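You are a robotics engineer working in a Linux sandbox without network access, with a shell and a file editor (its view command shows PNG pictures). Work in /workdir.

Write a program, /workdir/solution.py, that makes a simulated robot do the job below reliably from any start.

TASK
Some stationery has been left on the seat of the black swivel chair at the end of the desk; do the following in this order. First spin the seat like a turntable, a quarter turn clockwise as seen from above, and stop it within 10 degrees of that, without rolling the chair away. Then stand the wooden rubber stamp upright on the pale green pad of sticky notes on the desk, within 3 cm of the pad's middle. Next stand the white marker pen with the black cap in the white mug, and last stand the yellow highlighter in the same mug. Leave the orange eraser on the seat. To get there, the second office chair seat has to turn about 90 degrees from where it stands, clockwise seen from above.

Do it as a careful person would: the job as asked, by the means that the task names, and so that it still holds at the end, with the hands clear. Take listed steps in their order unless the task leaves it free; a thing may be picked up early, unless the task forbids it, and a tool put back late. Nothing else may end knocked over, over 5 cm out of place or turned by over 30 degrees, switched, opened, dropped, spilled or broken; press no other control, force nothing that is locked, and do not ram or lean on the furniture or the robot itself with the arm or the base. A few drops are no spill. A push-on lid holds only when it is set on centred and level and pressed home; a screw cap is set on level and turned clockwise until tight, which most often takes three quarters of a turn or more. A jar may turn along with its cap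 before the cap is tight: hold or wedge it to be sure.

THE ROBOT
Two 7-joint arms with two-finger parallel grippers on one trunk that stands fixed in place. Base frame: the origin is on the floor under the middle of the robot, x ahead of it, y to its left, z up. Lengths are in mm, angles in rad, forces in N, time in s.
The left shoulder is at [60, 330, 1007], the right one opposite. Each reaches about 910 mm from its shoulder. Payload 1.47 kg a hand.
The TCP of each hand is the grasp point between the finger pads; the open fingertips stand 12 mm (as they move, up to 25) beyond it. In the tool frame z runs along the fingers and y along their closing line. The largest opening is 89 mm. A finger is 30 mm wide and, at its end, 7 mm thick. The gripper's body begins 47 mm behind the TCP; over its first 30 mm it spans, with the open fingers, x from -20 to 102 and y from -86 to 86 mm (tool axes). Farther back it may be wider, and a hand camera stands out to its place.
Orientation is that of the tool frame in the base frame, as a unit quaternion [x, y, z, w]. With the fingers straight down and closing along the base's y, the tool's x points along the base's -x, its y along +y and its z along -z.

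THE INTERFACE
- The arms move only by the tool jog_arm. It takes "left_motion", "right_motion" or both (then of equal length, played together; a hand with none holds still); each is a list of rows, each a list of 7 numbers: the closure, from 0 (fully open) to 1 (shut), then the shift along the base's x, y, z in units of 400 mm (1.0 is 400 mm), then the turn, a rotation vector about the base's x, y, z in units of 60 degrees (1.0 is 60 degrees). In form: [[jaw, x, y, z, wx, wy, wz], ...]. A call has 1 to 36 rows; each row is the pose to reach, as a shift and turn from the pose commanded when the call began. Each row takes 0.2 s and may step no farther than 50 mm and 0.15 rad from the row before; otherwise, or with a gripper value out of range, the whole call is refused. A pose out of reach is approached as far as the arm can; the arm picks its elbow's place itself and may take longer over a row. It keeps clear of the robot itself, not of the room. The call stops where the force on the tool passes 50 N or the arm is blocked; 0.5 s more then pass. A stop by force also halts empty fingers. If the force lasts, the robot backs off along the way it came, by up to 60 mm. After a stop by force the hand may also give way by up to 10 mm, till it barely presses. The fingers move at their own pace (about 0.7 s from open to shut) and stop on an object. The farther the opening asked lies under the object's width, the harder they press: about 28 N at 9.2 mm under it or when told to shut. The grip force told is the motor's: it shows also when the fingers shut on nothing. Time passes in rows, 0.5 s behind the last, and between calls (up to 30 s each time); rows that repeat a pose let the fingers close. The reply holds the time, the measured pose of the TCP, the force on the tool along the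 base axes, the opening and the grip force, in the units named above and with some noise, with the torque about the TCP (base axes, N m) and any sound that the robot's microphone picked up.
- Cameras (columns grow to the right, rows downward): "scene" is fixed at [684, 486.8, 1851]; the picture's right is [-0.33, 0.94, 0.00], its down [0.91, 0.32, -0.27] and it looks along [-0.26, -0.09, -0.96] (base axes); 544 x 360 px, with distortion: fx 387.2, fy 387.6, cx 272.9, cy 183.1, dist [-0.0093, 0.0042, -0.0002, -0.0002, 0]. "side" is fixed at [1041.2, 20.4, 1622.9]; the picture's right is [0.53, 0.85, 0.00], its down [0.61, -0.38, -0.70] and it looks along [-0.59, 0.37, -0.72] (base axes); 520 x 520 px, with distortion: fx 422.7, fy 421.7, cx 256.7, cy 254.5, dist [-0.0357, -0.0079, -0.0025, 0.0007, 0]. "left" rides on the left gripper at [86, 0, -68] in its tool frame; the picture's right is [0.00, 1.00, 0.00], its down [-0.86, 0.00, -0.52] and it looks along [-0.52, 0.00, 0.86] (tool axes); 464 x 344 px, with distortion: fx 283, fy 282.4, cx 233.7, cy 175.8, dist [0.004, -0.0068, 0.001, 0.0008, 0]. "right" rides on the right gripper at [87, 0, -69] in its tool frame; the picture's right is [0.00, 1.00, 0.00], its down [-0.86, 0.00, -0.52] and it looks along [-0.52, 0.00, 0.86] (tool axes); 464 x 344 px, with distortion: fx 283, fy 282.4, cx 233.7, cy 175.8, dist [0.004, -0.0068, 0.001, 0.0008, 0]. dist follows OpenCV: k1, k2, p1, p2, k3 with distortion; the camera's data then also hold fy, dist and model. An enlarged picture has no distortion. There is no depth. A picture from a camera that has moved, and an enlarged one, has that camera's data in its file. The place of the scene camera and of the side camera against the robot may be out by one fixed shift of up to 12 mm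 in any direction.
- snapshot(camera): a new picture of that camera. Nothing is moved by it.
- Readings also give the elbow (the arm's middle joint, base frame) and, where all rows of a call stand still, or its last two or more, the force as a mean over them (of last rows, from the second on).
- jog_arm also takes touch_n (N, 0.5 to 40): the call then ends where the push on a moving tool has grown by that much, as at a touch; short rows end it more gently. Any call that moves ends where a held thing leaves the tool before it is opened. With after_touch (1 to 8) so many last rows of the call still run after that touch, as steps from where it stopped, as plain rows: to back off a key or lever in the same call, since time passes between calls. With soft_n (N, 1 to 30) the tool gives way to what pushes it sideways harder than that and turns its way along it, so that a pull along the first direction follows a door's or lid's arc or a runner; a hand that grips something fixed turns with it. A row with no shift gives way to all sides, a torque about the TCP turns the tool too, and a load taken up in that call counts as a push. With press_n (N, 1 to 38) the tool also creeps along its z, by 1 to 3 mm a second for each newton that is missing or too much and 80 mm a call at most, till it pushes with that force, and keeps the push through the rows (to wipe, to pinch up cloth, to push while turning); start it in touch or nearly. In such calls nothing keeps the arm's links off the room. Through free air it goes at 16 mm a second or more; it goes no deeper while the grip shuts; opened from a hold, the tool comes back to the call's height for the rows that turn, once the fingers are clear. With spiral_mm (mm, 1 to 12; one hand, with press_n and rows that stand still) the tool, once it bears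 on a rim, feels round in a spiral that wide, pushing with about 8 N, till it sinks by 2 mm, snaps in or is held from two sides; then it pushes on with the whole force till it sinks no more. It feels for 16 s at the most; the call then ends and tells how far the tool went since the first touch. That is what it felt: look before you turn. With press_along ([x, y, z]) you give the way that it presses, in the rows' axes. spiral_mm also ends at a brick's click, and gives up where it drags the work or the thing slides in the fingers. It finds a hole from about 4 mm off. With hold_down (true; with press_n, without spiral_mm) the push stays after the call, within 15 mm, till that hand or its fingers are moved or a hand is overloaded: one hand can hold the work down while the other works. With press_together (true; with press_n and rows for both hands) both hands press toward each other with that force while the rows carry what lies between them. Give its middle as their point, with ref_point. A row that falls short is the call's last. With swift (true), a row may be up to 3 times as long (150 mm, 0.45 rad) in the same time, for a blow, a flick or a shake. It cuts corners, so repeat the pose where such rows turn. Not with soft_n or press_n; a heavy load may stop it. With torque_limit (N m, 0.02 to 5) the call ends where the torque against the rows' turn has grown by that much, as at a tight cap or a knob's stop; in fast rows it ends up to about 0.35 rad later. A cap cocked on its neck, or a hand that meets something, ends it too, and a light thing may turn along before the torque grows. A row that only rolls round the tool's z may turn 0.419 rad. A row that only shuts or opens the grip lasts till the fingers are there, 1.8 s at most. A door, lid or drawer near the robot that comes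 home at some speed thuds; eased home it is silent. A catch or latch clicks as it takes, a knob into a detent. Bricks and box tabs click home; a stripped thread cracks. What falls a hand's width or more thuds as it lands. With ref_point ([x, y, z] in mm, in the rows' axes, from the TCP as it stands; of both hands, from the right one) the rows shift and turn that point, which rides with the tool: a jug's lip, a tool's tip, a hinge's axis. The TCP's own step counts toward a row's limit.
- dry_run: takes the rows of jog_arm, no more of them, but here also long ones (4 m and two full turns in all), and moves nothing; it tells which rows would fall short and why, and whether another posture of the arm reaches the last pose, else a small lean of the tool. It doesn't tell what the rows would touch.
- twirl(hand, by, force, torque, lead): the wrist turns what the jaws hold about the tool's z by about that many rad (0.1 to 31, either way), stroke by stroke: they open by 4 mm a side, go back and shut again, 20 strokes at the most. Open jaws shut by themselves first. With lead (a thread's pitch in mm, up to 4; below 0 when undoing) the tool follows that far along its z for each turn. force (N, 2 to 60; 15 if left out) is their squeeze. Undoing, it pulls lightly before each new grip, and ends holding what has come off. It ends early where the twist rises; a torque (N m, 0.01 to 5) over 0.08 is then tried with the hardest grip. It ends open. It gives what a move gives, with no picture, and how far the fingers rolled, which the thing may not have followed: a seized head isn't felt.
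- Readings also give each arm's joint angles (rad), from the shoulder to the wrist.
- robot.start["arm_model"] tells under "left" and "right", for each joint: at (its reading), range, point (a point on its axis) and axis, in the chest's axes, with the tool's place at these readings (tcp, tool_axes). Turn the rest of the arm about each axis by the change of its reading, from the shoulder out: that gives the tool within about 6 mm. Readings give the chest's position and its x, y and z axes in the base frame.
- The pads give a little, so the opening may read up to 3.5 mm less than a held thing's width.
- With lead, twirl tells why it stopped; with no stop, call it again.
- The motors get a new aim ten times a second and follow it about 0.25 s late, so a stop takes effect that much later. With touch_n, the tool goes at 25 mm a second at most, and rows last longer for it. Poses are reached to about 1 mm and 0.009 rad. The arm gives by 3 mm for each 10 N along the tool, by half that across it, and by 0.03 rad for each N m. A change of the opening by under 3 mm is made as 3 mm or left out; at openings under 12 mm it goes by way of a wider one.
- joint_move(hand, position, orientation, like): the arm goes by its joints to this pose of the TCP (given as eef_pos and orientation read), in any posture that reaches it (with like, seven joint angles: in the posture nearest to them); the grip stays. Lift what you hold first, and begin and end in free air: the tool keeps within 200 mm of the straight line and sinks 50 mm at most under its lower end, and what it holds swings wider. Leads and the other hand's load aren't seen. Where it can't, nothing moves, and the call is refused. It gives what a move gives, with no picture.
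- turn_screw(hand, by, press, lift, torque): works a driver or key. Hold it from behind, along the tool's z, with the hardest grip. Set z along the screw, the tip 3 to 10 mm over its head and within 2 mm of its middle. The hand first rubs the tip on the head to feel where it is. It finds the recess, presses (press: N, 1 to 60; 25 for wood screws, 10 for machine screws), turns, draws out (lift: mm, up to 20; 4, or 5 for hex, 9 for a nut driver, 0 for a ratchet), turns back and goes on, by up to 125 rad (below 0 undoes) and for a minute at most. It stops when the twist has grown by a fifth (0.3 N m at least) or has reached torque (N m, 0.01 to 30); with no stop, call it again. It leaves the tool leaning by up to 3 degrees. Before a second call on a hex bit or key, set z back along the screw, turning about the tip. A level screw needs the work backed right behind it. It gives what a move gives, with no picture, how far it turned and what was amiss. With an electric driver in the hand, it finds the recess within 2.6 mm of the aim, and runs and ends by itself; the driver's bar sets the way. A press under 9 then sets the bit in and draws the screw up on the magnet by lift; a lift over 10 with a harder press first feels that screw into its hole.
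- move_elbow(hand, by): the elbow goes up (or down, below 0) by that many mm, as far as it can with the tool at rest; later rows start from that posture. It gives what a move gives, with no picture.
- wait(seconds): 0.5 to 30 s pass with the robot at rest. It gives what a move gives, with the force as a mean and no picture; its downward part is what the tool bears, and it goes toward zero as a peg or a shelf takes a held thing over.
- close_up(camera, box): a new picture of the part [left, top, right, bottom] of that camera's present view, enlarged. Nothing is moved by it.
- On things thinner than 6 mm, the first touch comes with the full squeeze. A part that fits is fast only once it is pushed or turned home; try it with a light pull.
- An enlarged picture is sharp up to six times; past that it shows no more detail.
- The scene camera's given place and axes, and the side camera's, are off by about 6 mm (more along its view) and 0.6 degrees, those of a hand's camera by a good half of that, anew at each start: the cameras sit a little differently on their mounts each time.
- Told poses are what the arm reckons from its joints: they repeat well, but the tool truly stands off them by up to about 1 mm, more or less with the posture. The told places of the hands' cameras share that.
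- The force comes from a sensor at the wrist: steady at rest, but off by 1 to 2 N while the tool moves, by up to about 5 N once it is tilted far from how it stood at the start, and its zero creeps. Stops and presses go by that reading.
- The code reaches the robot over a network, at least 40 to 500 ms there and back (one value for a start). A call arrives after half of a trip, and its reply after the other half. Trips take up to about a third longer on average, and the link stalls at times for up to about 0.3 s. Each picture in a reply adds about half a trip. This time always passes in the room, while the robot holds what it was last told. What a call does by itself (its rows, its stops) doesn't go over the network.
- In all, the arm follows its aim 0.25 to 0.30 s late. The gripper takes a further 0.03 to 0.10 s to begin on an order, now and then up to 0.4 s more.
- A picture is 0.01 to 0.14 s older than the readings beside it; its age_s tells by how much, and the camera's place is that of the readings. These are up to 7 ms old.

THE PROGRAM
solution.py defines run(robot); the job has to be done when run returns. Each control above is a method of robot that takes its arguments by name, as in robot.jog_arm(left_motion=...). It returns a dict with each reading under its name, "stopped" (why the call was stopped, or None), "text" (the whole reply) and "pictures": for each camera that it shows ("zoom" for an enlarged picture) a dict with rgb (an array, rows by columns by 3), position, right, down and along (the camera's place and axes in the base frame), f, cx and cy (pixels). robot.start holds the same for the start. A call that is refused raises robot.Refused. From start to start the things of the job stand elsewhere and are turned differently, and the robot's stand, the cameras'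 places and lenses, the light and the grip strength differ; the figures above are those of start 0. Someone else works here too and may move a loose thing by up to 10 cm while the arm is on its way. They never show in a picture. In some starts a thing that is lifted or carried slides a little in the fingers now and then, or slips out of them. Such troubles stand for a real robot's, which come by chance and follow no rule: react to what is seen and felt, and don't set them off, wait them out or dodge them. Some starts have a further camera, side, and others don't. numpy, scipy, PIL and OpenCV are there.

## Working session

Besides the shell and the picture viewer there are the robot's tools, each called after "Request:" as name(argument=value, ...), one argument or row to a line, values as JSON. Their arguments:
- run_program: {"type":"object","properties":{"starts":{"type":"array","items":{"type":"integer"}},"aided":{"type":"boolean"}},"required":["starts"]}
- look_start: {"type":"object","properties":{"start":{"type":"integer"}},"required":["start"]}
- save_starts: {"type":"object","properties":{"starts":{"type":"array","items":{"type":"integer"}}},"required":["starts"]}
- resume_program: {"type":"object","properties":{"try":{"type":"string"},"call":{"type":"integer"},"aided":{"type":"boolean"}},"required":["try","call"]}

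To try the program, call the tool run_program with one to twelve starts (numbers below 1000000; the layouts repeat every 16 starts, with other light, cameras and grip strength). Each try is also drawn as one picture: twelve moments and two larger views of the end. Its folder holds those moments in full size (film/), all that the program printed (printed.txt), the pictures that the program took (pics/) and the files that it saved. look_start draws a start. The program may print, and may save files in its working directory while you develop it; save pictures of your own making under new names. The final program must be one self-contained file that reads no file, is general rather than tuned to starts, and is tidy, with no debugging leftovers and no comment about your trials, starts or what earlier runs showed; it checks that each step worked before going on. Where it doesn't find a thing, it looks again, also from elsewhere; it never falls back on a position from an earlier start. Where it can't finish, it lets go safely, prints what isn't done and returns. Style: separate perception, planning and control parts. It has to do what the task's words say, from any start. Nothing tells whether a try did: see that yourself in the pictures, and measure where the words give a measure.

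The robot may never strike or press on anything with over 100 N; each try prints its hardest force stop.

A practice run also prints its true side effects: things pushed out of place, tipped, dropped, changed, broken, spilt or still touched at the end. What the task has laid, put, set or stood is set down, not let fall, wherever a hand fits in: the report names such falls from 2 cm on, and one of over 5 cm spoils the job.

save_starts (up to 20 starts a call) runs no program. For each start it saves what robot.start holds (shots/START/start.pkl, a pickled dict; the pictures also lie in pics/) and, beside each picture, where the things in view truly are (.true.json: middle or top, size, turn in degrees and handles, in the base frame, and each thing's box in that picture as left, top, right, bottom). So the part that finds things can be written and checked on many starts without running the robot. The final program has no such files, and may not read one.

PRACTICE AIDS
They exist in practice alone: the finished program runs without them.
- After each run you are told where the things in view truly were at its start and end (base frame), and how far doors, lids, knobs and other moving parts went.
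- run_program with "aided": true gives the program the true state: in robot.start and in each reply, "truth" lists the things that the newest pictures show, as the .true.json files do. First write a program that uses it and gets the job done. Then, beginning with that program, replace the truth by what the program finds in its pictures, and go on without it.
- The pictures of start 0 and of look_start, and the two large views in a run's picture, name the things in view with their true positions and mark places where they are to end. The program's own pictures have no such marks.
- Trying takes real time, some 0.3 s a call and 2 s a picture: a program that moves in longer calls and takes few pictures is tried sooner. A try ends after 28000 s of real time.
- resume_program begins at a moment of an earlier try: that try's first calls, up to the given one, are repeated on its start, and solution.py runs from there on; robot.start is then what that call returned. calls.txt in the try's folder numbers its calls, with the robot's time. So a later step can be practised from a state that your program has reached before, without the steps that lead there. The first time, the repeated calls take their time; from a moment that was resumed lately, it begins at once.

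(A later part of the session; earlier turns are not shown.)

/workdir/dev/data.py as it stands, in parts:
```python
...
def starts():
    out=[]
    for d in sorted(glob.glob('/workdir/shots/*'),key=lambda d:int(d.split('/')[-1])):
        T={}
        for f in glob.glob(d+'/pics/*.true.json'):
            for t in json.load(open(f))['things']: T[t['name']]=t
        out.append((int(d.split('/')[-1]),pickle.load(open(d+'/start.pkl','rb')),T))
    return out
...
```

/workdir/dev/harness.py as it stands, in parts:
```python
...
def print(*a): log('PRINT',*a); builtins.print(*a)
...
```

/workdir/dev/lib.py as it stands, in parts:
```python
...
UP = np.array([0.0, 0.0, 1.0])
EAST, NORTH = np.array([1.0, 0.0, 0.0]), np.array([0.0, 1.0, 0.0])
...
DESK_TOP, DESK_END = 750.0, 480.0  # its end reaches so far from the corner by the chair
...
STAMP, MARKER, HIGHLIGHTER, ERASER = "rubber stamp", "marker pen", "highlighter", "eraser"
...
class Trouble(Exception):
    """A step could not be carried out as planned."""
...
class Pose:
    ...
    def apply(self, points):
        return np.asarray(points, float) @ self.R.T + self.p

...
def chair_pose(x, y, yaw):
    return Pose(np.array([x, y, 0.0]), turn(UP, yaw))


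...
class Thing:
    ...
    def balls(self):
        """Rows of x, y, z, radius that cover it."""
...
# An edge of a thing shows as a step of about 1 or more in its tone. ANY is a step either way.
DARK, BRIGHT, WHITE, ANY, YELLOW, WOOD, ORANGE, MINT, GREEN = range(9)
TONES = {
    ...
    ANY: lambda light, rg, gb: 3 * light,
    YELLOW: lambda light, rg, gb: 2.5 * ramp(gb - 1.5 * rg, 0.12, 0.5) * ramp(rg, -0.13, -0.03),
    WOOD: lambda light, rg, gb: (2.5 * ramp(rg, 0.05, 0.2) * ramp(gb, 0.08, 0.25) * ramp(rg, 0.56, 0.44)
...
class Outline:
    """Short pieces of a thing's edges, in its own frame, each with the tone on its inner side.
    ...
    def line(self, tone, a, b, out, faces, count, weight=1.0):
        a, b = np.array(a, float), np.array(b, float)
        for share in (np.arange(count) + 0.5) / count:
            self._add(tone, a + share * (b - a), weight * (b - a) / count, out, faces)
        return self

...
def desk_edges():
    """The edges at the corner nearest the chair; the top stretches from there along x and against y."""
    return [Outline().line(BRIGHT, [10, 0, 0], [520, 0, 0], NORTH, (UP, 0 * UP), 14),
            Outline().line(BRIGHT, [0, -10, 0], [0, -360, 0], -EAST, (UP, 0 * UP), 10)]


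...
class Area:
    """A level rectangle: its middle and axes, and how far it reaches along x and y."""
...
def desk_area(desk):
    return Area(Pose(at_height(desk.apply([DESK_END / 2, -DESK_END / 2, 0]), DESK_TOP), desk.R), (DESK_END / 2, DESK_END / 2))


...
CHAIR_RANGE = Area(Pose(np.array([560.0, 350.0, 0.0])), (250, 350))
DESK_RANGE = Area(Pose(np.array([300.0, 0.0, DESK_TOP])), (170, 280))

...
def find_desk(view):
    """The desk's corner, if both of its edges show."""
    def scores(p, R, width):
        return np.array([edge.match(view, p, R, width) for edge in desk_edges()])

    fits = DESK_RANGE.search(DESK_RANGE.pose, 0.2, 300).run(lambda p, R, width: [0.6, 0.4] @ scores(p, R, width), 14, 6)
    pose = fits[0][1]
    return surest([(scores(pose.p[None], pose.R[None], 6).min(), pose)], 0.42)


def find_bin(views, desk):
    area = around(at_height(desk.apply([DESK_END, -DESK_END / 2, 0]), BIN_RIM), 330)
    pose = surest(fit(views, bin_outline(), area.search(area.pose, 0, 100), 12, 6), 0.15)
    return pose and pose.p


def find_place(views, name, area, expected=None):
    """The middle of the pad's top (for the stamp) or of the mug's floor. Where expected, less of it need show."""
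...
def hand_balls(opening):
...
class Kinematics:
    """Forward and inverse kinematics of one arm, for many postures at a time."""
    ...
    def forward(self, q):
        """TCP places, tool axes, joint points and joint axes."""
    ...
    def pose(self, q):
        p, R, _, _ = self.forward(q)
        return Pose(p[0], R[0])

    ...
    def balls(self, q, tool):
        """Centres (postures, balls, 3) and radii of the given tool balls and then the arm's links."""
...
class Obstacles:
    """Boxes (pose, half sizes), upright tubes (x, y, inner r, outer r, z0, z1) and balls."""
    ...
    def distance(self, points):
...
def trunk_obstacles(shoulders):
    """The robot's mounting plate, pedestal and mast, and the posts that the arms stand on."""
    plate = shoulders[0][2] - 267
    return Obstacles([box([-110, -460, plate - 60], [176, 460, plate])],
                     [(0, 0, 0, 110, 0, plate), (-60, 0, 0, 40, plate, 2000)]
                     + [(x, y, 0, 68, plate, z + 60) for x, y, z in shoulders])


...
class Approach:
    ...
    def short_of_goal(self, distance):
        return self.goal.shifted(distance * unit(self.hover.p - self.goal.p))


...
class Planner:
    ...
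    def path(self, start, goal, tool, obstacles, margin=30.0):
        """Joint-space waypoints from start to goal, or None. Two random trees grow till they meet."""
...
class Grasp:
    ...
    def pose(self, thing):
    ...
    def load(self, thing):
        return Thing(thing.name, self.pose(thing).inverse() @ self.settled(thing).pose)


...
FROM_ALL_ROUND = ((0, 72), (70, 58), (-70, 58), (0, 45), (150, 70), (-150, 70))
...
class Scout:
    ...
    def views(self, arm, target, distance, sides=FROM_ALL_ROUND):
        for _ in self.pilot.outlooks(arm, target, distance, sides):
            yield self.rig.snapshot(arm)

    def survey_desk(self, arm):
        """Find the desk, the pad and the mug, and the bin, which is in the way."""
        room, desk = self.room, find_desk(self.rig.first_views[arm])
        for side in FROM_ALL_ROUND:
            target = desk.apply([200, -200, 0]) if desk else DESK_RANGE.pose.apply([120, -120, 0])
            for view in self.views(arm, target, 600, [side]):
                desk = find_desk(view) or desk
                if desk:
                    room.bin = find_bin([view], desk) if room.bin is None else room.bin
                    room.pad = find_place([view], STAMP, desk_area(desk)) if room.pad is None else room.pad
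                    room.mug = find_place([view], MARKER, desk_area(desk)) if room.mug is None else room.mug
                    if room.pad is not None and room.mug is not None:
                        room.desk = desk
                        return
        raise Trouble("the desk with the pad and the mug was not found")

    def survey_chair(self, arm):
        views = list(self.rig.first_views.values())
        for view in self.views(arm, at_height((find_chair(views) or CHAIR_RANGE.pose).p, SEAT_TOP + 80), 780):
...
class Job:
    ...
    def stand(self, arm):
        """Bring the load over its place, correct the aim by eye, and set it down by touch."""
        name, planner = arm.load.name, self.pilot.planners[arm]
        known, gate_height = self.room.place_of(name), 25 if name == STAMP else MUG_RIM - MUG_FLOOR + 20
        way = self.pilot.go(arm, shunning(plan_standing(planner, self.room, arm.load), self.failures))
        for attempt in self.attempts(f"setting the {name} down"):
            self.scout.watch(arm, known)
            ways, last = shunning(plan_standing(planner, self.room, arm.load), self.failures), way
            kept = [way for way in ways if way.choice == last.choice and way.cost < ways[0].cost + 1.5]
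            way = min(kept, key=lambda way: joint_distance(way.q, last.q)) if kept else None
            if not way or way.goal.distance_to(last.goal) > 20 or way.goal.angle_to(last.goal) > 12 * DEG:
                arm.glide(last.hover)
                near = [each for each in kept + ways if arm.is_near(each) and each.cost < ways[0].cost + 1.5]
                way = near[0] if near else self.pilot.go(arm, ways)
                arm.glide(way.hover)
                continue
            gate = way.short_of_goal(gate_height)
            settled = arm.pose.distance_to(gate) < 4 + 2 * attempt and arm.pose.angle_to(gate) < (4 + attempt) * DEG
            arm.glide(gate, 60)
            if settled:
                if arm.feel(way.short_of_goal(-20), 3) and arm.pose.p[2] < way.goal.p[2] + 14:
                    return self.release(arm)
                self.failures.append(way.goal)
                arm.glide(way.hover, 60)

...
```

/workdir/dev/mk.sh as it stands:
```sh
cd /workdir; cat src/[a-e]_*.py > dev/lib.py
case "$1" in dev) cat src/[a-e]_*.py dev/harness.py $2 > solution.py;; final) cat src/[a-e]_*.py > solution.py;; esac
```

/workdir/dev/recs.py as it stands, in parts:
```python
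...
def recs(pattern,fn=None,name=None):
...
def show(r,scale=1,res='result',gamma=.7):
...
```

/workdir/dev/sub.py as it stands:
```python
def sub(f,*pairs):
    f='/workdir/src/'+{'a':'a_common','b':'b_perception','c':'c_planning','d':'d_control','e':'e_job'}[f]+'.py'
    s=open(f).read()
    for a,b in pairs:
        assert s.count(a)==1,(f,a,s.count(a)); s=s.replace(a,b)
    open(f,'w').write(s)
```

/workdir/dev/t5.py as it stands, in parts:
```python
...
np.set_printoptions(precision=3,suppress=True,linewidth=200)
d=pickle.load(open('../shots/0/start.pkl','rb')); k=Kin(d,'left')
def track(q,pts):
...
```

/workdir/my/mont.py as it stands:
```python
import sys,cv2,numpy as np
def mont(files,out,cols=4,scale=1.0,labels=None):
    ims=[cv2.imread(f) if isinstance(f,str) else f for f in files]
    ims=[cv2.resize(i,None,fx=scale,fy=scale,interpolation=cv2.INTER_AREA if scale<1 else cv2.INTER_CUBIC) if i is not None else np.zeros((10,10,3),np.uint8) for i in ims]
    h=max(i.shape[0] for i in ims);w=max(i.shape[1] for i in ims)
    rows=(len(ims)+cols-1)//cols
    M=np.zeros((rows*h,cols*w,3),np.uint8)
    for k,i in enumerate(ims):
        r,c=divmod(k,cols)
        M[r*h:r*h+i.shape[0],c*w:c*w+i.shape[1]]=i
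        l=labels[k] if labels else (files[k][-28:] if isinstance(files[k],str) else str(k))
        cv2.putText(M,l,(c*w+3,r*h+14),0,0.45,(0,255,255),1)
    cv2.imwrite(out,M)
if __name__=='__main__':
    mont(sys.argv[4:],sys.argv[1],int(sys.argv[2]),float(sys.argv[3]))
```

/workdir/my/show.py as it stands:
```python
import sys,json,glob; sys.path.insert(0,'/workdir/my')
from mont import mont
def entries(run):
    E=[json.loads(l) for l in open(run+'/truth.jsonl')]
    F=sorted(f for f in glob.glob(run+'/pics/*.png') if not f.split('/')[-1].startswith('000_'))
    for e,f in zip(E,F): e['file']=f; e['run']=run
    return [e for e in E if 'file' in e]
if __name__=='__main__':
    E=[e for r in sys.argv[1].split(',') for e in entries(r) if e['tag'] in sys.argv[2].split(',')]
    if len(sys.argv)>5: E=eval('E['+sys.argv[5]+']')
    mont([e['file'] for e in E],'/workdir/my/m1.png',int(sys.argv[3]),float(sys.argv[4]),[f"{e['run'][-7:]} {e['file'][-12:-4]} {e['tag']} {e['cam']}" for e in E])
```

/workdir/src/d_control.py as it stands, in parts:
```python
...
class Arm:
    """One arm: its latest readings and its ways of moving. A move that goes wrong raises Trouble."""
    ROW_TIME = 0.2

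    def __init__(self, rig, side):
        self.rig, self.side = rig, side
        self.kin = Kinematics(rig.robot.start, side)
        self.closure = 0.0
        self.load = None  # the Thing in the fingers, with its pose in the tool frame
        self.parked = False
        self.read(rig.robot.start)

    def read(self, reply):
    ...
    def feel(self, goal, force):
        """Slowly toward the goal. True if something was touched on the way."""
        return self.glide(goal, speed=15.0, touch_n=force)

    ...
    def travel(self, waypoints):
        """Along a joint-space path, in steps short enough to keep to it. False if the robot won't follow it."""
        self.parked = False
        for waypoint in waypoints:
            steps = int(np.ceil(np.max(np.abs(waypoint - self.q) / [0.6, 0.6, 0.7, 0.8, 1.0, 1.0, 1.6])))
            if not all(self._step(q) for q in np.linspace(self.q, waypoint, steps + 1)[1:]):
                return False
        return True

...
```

```bash
cd /workdir; cat > dev/t23.py <<'E'
import sys,glob,pickle; sys.path.insert(0,'dev')
from recs import *
np.set_printoptions(precision=2,suppress=True,linewidth=220)
st=pickle.load(open(glob.glob('shots/0/start.pkl')[0],'rb'))
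K={k:Kinematics(st,k) for k in ('left','right')}
trunk=trunk_obstacles([k.shoulder for k in K.values()])
rows=[]
for f in sorted(glob.glob('runs/01[78]*/jm.pkl')+glob.glob('runs/02*/jm.pkl')):
    for m in pickle.load(open(f,'rb')):
        k=K[m['kw']['hand']]; like=np.array(m['kw']['like'])
        c,r=k.balls(like,hand_balls(60)); g=trunk.distance(c[0])-r
        if m['q'] is None: kind='ref'
        else: kind='off' if np.abs(np.subtract(*k.forward([m['q'],like])[2])).max()>40 else 'ok'
        rows.append((kind,f.split('/')[1],m['n'],m['kw']['hand'],like,g[:-8].min(),g[-8:],k.forward(like)[2][0,3]))
ok=[r for r in rows if r[0]=='ok']
print(len(ok),'hand gap pct',np.percentile([r[5] for r in ok],[0,0.3,1,5]))
print('links pct\n',np.percentile([r[6] for r in ok],[0,0.3,1,5],axis=0).round())
L=np.array([r[4]*(1 if r[3]=='left' else np.array([-1,1,-1,1,-1,1,-1])) for r in ok]); print(np.percentile(L,[0,0.3,1,99,99.7,100],axis=0))
for r in rows:
    if r[0]!='ok': print(r[0],r[1],r[2],r[3],r[4],round(r[5]),r[6].round(),r[7].round())
print(K['left'].limits.T)
E
python3 dev/t23.py
```

```text
2608 hand gap pct [ 32.16  51.47  68.54 137.7 ]
links pct
 [[ 31.  36.  41.  87.  82.  34.  -2.  29.]
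 [ 74.  50.  54.  96. 104.  81.  82.  29.]
 [ 82.  58.  60.  99. 143. 118. 117.  29.]
 [133. 121. 121. 145. 165. 176. 127.  29.]]
[[-1.66 -0.8  -1.84  0.41 -1.68 -1.   -2.89]
 [-1.48 -0.78 -1.26  0.93 -1.4  -0.93 -2.88]
 [-1.36 -0.71 -0.78  1.05 -1.05 -0.76 -2.74]
 [ 1.26  1.12  1.52  2.84  0.92  2.09  2.73]
 [ 1.52  1.24  1.63  2.88  1.21  2.15  2.84]
 [ 1.8   1.5   1.76  2.94  2.17  2.56  2.89]]
ref 017_start13 88 right [ 0.31  0.15 -0.17  2.13  1.37 -0.48 -1.02] 290 [272. 230. 208. 206. 208. 221. 144.  57.] [ 153. -310. 1289.]
ref 018_start1 116 left [-0.19  0.25  0.45  2.32  1.43 -0.45 -0.36] 255 [235. 196. 176. 180. 189. 209. 139.  53.] [ 181.  330. 1279.]
ref 018_start10 136 left [ 1.25  0.44  0.03  1.67 -0.22  0.99 -1.76] 50 [107. 144. 132. 123. 114. 116. 119.  41.] [ 113.  165. 1249.]
ref 018_start10 137 left [ 1.25  0.44  0.03  1.67 -0.22  0.99 -1.76] 50 [107. 144. 132. 123. 114. 116. 119.  41.] [ 113.  165. 1249.]
ref 018_start10 138 left [ 1.25  0.44  0.03  1.67 -0.22  0.99 -1.76] 50 [107. 144. 132. 123. 114. 116. 119.  41.] [ 113.  165. 1249.]
ref 018_start10 139 left [ 1.25  0.44  0.03  1.67 -0.22  0.99 -1.76] 50 [107. 144. 132. 123. 114. 116. 119.  41.] [ 113.  165. 1249.]
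ref 018_start10 139 left [ 0.91  0.49  0.45  1.66 -0.43  1.04 -1.62] 50 [114. 155. 155. 156. 156. 165. 130.  39.] [ 152.  175. 1244.]
ref 018_start10 140 left [ 0.91  0.49  0.45  1.66 -0.43  1.04 -1.62] 50 [114. 155. 155. 156. 156. 165. 130.  39.] [ 152.  175. 1244.]
ref 018_start10 141 left [ 0.91  0.49  0.45  1.66 -0.43  1.04 -1.62] 50 [114. 155. 155. 156. 156. 165. 130.  39.] [ 152.  175. 1244.]
ref 018_start10 142 left [ 0.91  0.49  0.45  1.66 -0.43  1.04 -1.62] 50 [114. 155. 155. 156. 156. 165. 130.  39.] [ 152.  175. 1244.]
ref 018_start10 143 left [ 1.58  0.47 -0.37  1.67 -0.    0.97 -1.89] 50 [ 98. 132. 110.  91.  74.  71.  86.  40.] [  77.  154. 1246.]
ref 018_start10 144 left [ 1.58  0.47 -0.37  1.67 -0.    0.97 -1.89] 50 [ 98. 132. 110.  91.  74.  71.  86.  40.] [  77.  154. 1246.]
ref 018_start10 145 left [ 1.58  0.47 -0.37  1.67 -0.    0.97 -1.89] 50 [ 98. 132. 110.  91.  74.  71.  86.  40.] [  77.  154. 1246.]
ref 018_start10 146 left [ 1.58  0.47 -0.37  1.67 -0.    0.97 -1.89] 50 [ 98. 132. 110.  91.  74.  71.  86.  40.] [  77.  154. 1246.]
ref 018_start12 82 left [-0.83  0.05  0.86  2.51  0.13 -0.19  0.62] 260 [180. 144. 133. 150. 174. 207. 151.  59.] [ 123.  340. 1298.]
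ref 018_start8 89 left [ 0.1   0.15  0.38  2.1  -0.76 -0.18  0.58] 341 [279. 237. 214. 211. 211. 223. 144.  57.] [ 149.  302. 1290.]
ref 020_start108 82 left [-0.81  0.06  0.86  2.51  0.17 -0.19  0.59] 261 [181. 145. 134. 151. 175. 208. 151.  59.] [ 124.  339. 1298.]
ref 020_start3 100 left [ 0.01  0.58  1.47  2.45  0.42 -0.42 -0.98] 63 [ 79.  99. 141. 161. 176. 200. 130.  35.] [ 224.  276. 1249.]
ref 020_start3 101 left [ 0.01  0.58  1.47  2.45  0.42 -0.42 -0.98] 63 [ 79.  99. 141. 161. 176. 200. 130.  35.] [ 224.  276. 1249.]
ref 020_start3 102 left [ 0.01  0.58  1.47  2.45  0.42 -0.42 -0.98] 63 [ 79.  99. 141. 161. 176. 200. 130.  35.] [ 224.  276. 1249.]
ref 020_start3 102 left [-0.05  0.64  1.5   2.45  0.46 -0.45 -1.06] 82 [ 94. 117. 150. 161. 176. 199. 129.  32.] [ 242.  287. 1239.]
ref 020_start3 121 left [-0.81 -0.08  0.66  2.6  -0.16 -0.21  1.12] 235 [155. 120. 114. 139. 170. 208. 155.  59.] [  95.  320. 1302.]
ref 020_start9 121 left [ 0.14  0.55  0.52  1.85 -1.49 -0.65  0.8 ] 281 [347. 298. 264. 245. 226. 218. 128.  36.] [ 246.  277. 1233.]
ref 021_start109 81 right [ 0.33  0.14 -0.18  2.16  1.35 -0.48 -0.99] 285 [266. 225. 203. 203. 206. 221. 144.  57.] [ 150. -310. 1290.]
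off 021_start118 135 left [ 0.16  1.06  0.8   1.89 -0.98 -0.89 -0.22] 210 [179. 205. 250. 259. 238. 225. 134.  32.] [ 323.  248. 1120.]
ref 021_start118 136 left [ 1.33  0.57 -0.92  1.93  1.29  0.11 -1.14] 372 [326. 279. 248. 234. 217. 166. 129.  35.] [ 145.  161. 1237.]
ref 021_start119 121 left [-0.59  0.19  0.78  2.42 -1.34 -0.86  0.56] 213 [208. 170. 154. 165. 181. 207. 143.  56.] [ 158.  351. 1287.]
ref 021_start121 139 left [ 0.04  0.75  1.44  2.38  0.34 -0.48 -1.04] 55 [ 97. 119. 164. 174. 183. 202. 127.  30.] [ 262.  269. 1218.]
ref 021_start121 140 left [ 0.04  0.75  1.44  2.38  0.34 -0.48 -1.04] 55 [ 97. 119. 164. 174. 183. 202. 127.  30.] [ 262.  269. 1218.]
ref 021_start121 141 left [ 0.04  0.75  1.44  2.38  0.34 -0.48 -1.04] 55 [ 97. 119. 164. 174. 183. 202. 127.  30.] [ 262.  269. 1218.]
ref 021_start121 142 left [ 0.04  0.75  1.44  2.38  0.34 -0.48 -1.04] 55 [ 97. 119. 164. 174. 183. 202. 127.  30.] [ 262.  269. 1218.]
[[-3.05 -0.95 -3.05 -0.05 -3.05 -1.3  -3.05]
 [ 3.05  2.06  3.05  3.16  3.05  3.11  3.05]]
```

```bash
cd /workdir; python3 - <<'E'
import sys; sys.path.insert(0,'/workdir/dev')
from recs import *
ims=[];L=[]
for pat in ('021_start118','021_start110','021_start112'):
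  for r in recs(pat,'find_desk'):
    ims+=show(r,1); L.append(r['id']+' %.2f'%r['score'])
mont(ims,'/tmp/a.png',3,1.0,L)
E
grep " desk \| bin " runs/021_start118/log.txt
```

```text
  0    0s    desk  0.31 None
  5    6s    desk  0.81 [-55.3  -6.5] -0.6deg
  5    6s    bin  0.18 [  0.9 -11.7]
```

View /tmp/a.png

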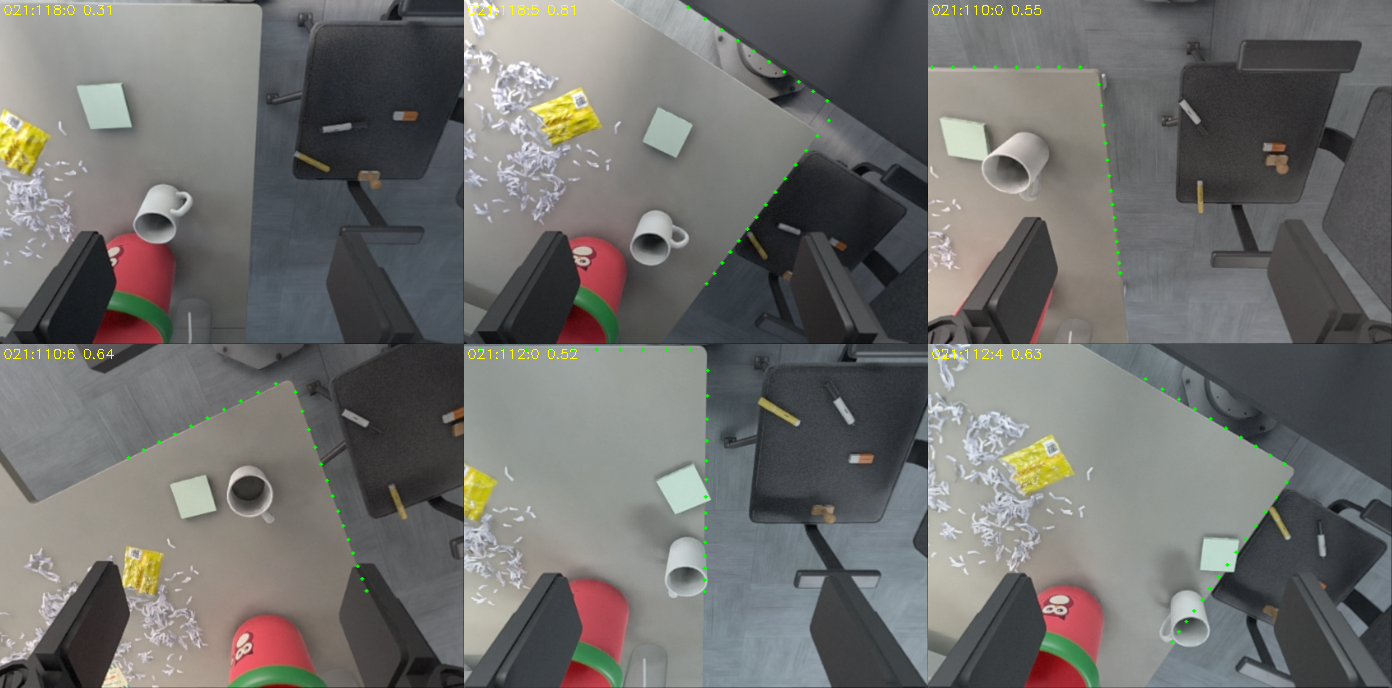

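```bash
cd /workdir; python3 - <<'E'
import sys; sys.path.insert(0,'dev')
from sub import sub
sub('b',
('DARK, BRIGHT, WHITE, ANY, YELLOW, WOOD, ORANGE, MINT, GREEN = range(9)','DARK, BRIGHT, WHITE, ANY, WARM, YELLOW, WOOD, ORANGE, MINT, GREEN = range(10)'),
('''    YELLOW: lambda''','''    WARM: lambda light, rg, gb: 10 * (rg + gb),
    YELLOW: lambda'''),
('''    return [Outline().line(BRIGHT, [10, 0, 0], [520, 0, 0], NORTH, (UP, 0 * UP), 14),
            Outline().line(BRIGHT, [0, -10, 0], [0, -360, 0], -EAST, (UP, 0 * UP), 10)]
''','''    end, front = Outline(), Outline()
    for tone in (BRIGHT, WARM):
        end.line(tone, [10, 0, 0], [520, 0, 0], NORTH, (UP, 0 * UP), 14)
        front.line(tone, [0, -10, 0], [0, -360, 0], -EAST, (UP, 0 * UP), 10)
    return end, front
'''),
('DESK_RANGE = Area(Pose(np.array([300.0, 0.0, DESK_TOP])), (170, 280))','DESK_RANGE = Area(Pose(np.array([340.0, 0.0, DESK_TOP])), (145, 280))'),
('''.min(), pose)], 0.42)''','''.min(), pose)], 0.35)'''))
sub('e',
('''        for side in FROM_ALL_ROUND:
            target = desk.apply([200, -200, 0]) if desk else DESK_RANGE.pose.apply([120, -120, 0])
            for view in self.views(arm, target, 600, [side]):
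                desk = find_desk(view) or desk
                if desk:
                    room.bin = find_bin([view], desk) if room.bin is None else room.bin
                    room.pad = find_place([view], STAMP, desk_area(desk)) if room.pad is None else room.pad
                    room.mug = find_place([view], MARKER, desk_area(desk)) if room.mug is None else room.mug
                    if room.pad is not None and room.mug is not None:
                        room.desk = desk
                        return
        raise Trouble("the desk with the pad and the mug was not found")
''','''        for side in FROM_ALL_ROUND:
            missing = room.pad is None or room.mug is None
            if missing or room.bin is None:
                ahead = DESK_END / 2 if missing else DESK_END
                target = desk.apply([ahead, -DESK_END / 2, 0]) if desk else DESK_RANGE.pose.apply([120, -160, 0])
                for view in self.views(arm, target, 600, [side]):
                    desk = missing and find_desk(view) or desk
                    if desk:
                        room.bin = find_bin([view], desk) if room.bin is None else room.bin
                        room.pad = find_place([view], STAMP, desk_area(desk)) if room.pad is None else room.pad
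                        room.mug = find_place([view], MARKER, desk_area(desk)) if room.mug is None else room.mug
        if room.pad is None or room.mug is None:
            raise Trouble("the desk with the pad and the mug was not found")
        room.desk = desk
'''),
('''arm.feel(way.short_of_goal(-20), 3) and arm.pose.p[2] < way.goal.p[2] + 14''','''arm.feel(way.short_of_goal(-28), 3) and arm.pose.p[2] < way.goal.p[2] + 19'''))
sub('d',
('''            steps = int(np.ceil(np.max(np.abs(waypoint - self.q) / [0.6, 0.6, 0.7, 0.8, 1.0, 1.0, 1.6])))
''','''            steps = int(np.ceil(np.max(np.abs(waypoint - self.q) / self.JOINT_STEP) * (2 if self.load else 1)))
'''),
('''    ROW_TIME = 0.2
''','''    ROW_TIME = 0.2
    JOINT_STEP = (0.6, 0.6, 0.7, 0.8, 1.0, 1.0, 1.6)
'''))
E
sh dev/mk.sh; cat > dev/t24.py <<'E'
import sys,glob,pickle; sys.path.insert(0,'dev')
from recs import *
st=pickle.load(open(glob.glob('shots/0/start.pkl')[0],'rb'))
K={k:Kinematics(st,k) for k in ('left','right')}
T=trunk_obstacles([k.shoulder for k in K.values()])
parts=dict(plate=Obstacles(T.boxes),ped=Obstacles(tubes=T.tubes[:1]),mast=Obstacles(tubes=T.tubes[1:2]),posts=Obstacles(tubes=T.tubes[2:]))
ok=[];seen=set()
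for f in sorted(glob.glob('runs/01[78]*/jm.pkl')+glob.glob('runs/02*/jm.pkl')):
    for m in pickle.load(open(f,'rb')):
        k=K[m['kw']['hand']]; like=np.array(m['kw']['like'])
        c,r=k.balls(like,hand_balls(60)); g=[(p.distance(c[0])-r)[:-3].min() for p in parts.values()]
        if m['q'] is None:
            if min(g)<90 and tuple(like) not in seen: seen.add(tuple(like)); print(f,m['n'],np.round(g),k.pose(like).p.round())
        else: ok.append(g)
print(np.percentile(ok,[0,0.2,0.5,1,3],axis=0).round())
E
python3 dev/t24.py
```

```text
runs/018_start10/jm.pkl 136 [194. 256. 114.  50.] [ 264. -230.  898.]
runs/018_start10/jm.pkl 139 [194. 256. 155.  50.] [ 264. -230.  898.]
runs/018_start10/jm.pkl 143 [194. 256.  74.  50.] [ 264. -230.  898.]
runs/020_start3/jm.pkl 100 [215. 243.  79.  63.] [ 176. -236.  962.]
runs/020_start3/jm.pkl 102 [218. 248.  94.  82.] [ 207. -230.  965.]
runs/021_start121/jm.pkl 139 [221. 242.  97.  55.] [ 194. -260.  977.]
[[ 32. 156.  82.  31.]
 [ 59. 184.  95.  45.]
 [ 69. 219. 111.  50.]
 [ 77. 241. 132.  55.]
 [114. 291. 159.  80.]]
```

```bash
cd /workdir; cat dev/t20.py | head -70; cat dev/data.py | head -60
```

```text
import lib,re
from lib import *
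from data import *
import time,sys
last={}
def spy(fits,least):
    last['s'],last['p']=max(fits,key=lambda p:p[0]); last['all']=fits; return last['p']
lib.surest=spy
rows=[]; ims=[]; lab=[]; t0=time.time()
if sys.argv[1]=='mug':
  E=records(tags=('placed','target'))
  for k,e in enumerate(E):
    if e['cam']!='right' or not e['zoom']: continue
    p=picture(e['file']); v=View(p); tr=at_height(np.array(e['T']['mug']['centre'])-19*heading(e['T']['mug']['yaw']*DEG),MUG_FLOOR)
    if not v.shows(tr+90*UP,60): continue
    mug=find_mug([v],around(tr,100)); ms=last['s']; rows.append(('mug',ms,np.linalg.norm(mug-tr),0))
    for name in (MARKER,HIGHLIGHTER):
        c=np.array(e['T'][name]['centre']); there=np.linalg.norm(c-tr)<90
        th=find_in_mug([v],name,mug); sc=last['s']; err=np.linalg.norm(th.middle-c)
        rows.append((name+' absent'*(not there),sc,err*there,there*abs(np.arcsin(abs(th.axis[2]))/DEG-e['T'][name]['tilt'])))
        if (there and (sc<.25 or err>18)) or (not there and sc>.25): ims.append(draw(v,p,thing_outline(name,False),th.pose)); lab.append('%s %s %.2f err %.0f'%(e['id'],name[:3],sc,err))
else:
  for e in records(tags=('survey','armrest'))[::1]:
    if e['zoom']: continue
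    p=picture(e['file']); v=View(p); C=e['T']['second office chair seat']; pv=C['pivot']; tr=chair_pose(pv[0],pv[1],(C['now']-90)*DEG)
    c=find_chair([v],tr.turned(UP,.15,tr.p).shifted([10,-10,0])); sc=last['s']; err=np.linalg.norm(c.p-tr.p); a=c.angle_to(tr)/DEG
    rows.append((e['tag'],sc,err,a))
    if sc<.3 or err>15 or a>2.5: ims.append(draw(v,p,chair_outline(),c)); lab.append('%s %.2f err %.0f %.1f'%(e['id'],sc,err,a))
print(sys.argv[1],(time.time()-t0)/len(rows),'score err ang')
for key in sorted({r[0] for r in rows}):
    R=np.array([r[1:] for r in rows if r[0]==key]); print(key,len(R),*np.percentile(R,[0,10,50,90,100],axis=0).T)
print(len(ims))
if ims: mont(ims[:15],f'../my/m_{sys.argv[1]}.png',5,.8,lab)
import sys,json,glob,pickle,cv2,numpy as np
sys.path.insert(0,'/workdir/my')
from show import entries
from mont import mont
np.set_printoptions(precision=2,suppress=True,linewidth=200)
def picture(f):
    p=json.load(open(f[:-4]+'.json')); p['rgb']=cv2.imread(f)[...,::-1].copy(); return p
def records(pattern='/workdir/runs/00[678]_*',tags=None):
    out=[]
    for r in sorted(glob.glob(pattern)):
        T={}
        for e in entries(r):
            for t in e['truth']: T[t['name']]=t
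            e['T']=dict(T); e['seen']={t['name'] for t in e['truth']}; e['zoom']='zoom' in e['file']
            e['id']=r.split('start')[-1]+':'+e['file'].split('/')[-1][:-4]
            if tags is None or e['tag'] in tags: out.append(e)
    return out
def starts():
    out=[]
    for d in sorted(glob.glob('/workdir/shots/*'),key=lambda d:int(d.split('/')[-1])):
        T={}
        for f in glob.glob(d+'/pics/*.true.json'):
            for t in json.load(open(f))['things']: T[t['name']]=t
        out.append((int(d.split('/')[-1]),pickle.load(open(d+'/start.pkl','rb')),T))
    return out
def draw(view,pic,outline,pose,colour=(0,255,0),im=None,gamma=.7,scale=1):
    if im is None:
        rgb=np.asarray(pic['rgb'])
        if pic.get('dist') is not None:
            K=np.array([[view.focal[0],0,view.centre[0]],[0,view.focal[1],view.centre[1]],[0,0,1]]); rgb=cv2.undistort(rgb,K,np.array(pic['dist'],float))
        im=np.ascontiguousarray((255*(rgb[...,::-1]/255)**gamma).astype(np.uint8)); im=cv2.resize(im,None,fx=scale,fy=scale,interpolation=cv2.INTER_CUBIC)
    if outline is None: return im
    P=np.array(outline.pieces); eye=pose.inverse().apply(view.place); rays=P[:,:3]-eye
    n=np.cross(P[:,3:6],rays); n/=np.linalg.norm(n,axis=1,keepdims=True)+1e-9; n*=np.sign((n*P[:,6:9]).sum(1))[:,None]
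    ok=((rays*P[:,9:12]).sum(1)<0)^((rays*P[:,12:15]).sum(1)<0)
    for u in (view.project(pose.apply(P[:,:3]+n*P[:,15:16]))[ok]+.5)*scale-.5:
        if np.abs(u).max()<5000: cv2.circle(im,tuple((u*8).round().astype(int).tolist()),10,colour,-1,cv2.LINE_AA,3)
    return im
```

```bash
cd /workdir; cat > dev/t25.py <<'E'
import sys; sys.path.insert(0,'dev')
from recs import *
from data import starts
for s,st,T in starts():
    if s>15: continue
    C=T['second office chair seat']; ch=chair_pose(*C['pivot'][:2],0); corner=ch.p+[-266,-383,0]
    f=lambda n: (np.array(T[n]['centre'])-ch.p)[:2].round().astype(int).tolist()+[int(T[n]['yaw'])] if n in T else None
    g=lambda n: (np.array(T[n]['centre'])-corner)[:2].round().astype(int).tolist()
    print(s,C['pivot'][:2],f(STAMP),f(MARKER),f(HIGHLIGHTER),g('sticky notes'),g('mug'),np.round(st['chest position']),list(st['pictures']))
E
python3 dev/t25.py
```

```text
0 [500.0, 450.0] [163, -11, -90] [-144, -36, -136] [-125, -188, -118] [229, -39] [392, -44] [   0.   -0. 1007.] ['scene', 'right', 'left', 'side']
1 [500.0, 450.0] [-114, 30, -90] [-55, 163, 25] [177, -81, -46] [113, -237] [342, -240] [  -0.   -0. 1007.] ['scene', 'right', 'left', 'side']
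2 [600.0, 250.0] [-21, -29, -90] [-116, -35, -114] [142, -135, 19] [141, -195] [393, -75] [   0.   -0. 1007.] ['scene', 'right', 'left', 'side']
3 [500.0, 450.0] [35, -18, -90] [-85, -59, -121] [-197, -53, 121] [81, -48] [195, -224] [  -0.    0. 1007.] ['scene', 'right', 'left', 'side']
4 [500.0, 400.0] [-59, -122, -90] [118, 38, -17] [24, -146, 64] [130, -321] [368, -236] [   0.   -0. 1007.] ['scene', 'right', 'left', 'side']
5 [500.0, 450.0] [168, -14, -90] [-116, 131, -25] [122, -75, -88] [155, -141] [335, -140] [  -0.    0. 1007.] ['scene', 'right', 'left', 'side']
6 [500.0, 450.0] [198, 7, -90] [35, -108, 99] [149, -181, 63] [155, -268] [348, -172] [  -0.   -0. 1007.] ['scene', 'right', 'left', 'side']
7 [500.0, 450.0] [54, -135, -90] [-115, -108, 97] [120, 48, 48] [126, -238] [248, -42] [   0.    0. 1007.] ['scene', 'right', 'left', 'side']
8 [500.0, 450.0] [-39, -89, -90] [-131, 157, 153] [-132, -5, -124] [190, -241] [341, -107] [  -0.    0. 1007.] ['scene', 'right', 'left', 'side']
9 [500.0, 450.0] [195, 102, -90] [-137, -85, -79] [-69, 53, -53] [317, -103] [193, -271] [  -0.   -0. 1007.] ['scene', 'right', 'left', 'side']
10 [500.0, 450.0] [-121, -25, -90] [-25, -39, -40] [183, -93, -63] [103, -187] [275, -174] [   0.   -0. 1007.] ['scene', 'right', 'left', 'side']
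11 [500.0, 400.0] [-27, -166, -90] [-90, -94, 84] [-171, -56, -126] [252, -247] [436, -82] [   0.   -0. 1007.] ['scene', 'right', 'left', 'side']
12 [500.0, 450.0] [59, -159, -90] [-163, 21, 98] [176, -115, 91] [116, -294] [316, -215] [   0.   -0. 1007.] ['scene', 'right', 'left', 'side']
13 [600.0, 250.0] [161, -2, -90] [-53, -126, -79] [102, 87, 102] [128, -194] [300, -284] [  -0.    0. 1007.] ['scene', 'right', 'left', 'side']
14 [600.0, 250.0] [43, 75, -90] [-92, -187, 40] [186, -148, 5] [123, -264] [162, -147] [  -0.    0. 1007.] ['scene', 'right', 'left', 'side']
15 [500.0, 450.0] [120, 0, -90] [-108, 53, -45] [63, -143, 116] [95, -66] [349, -233] [   0.    0. 1007.] ['scene', 'right', 'left', 'side']
```

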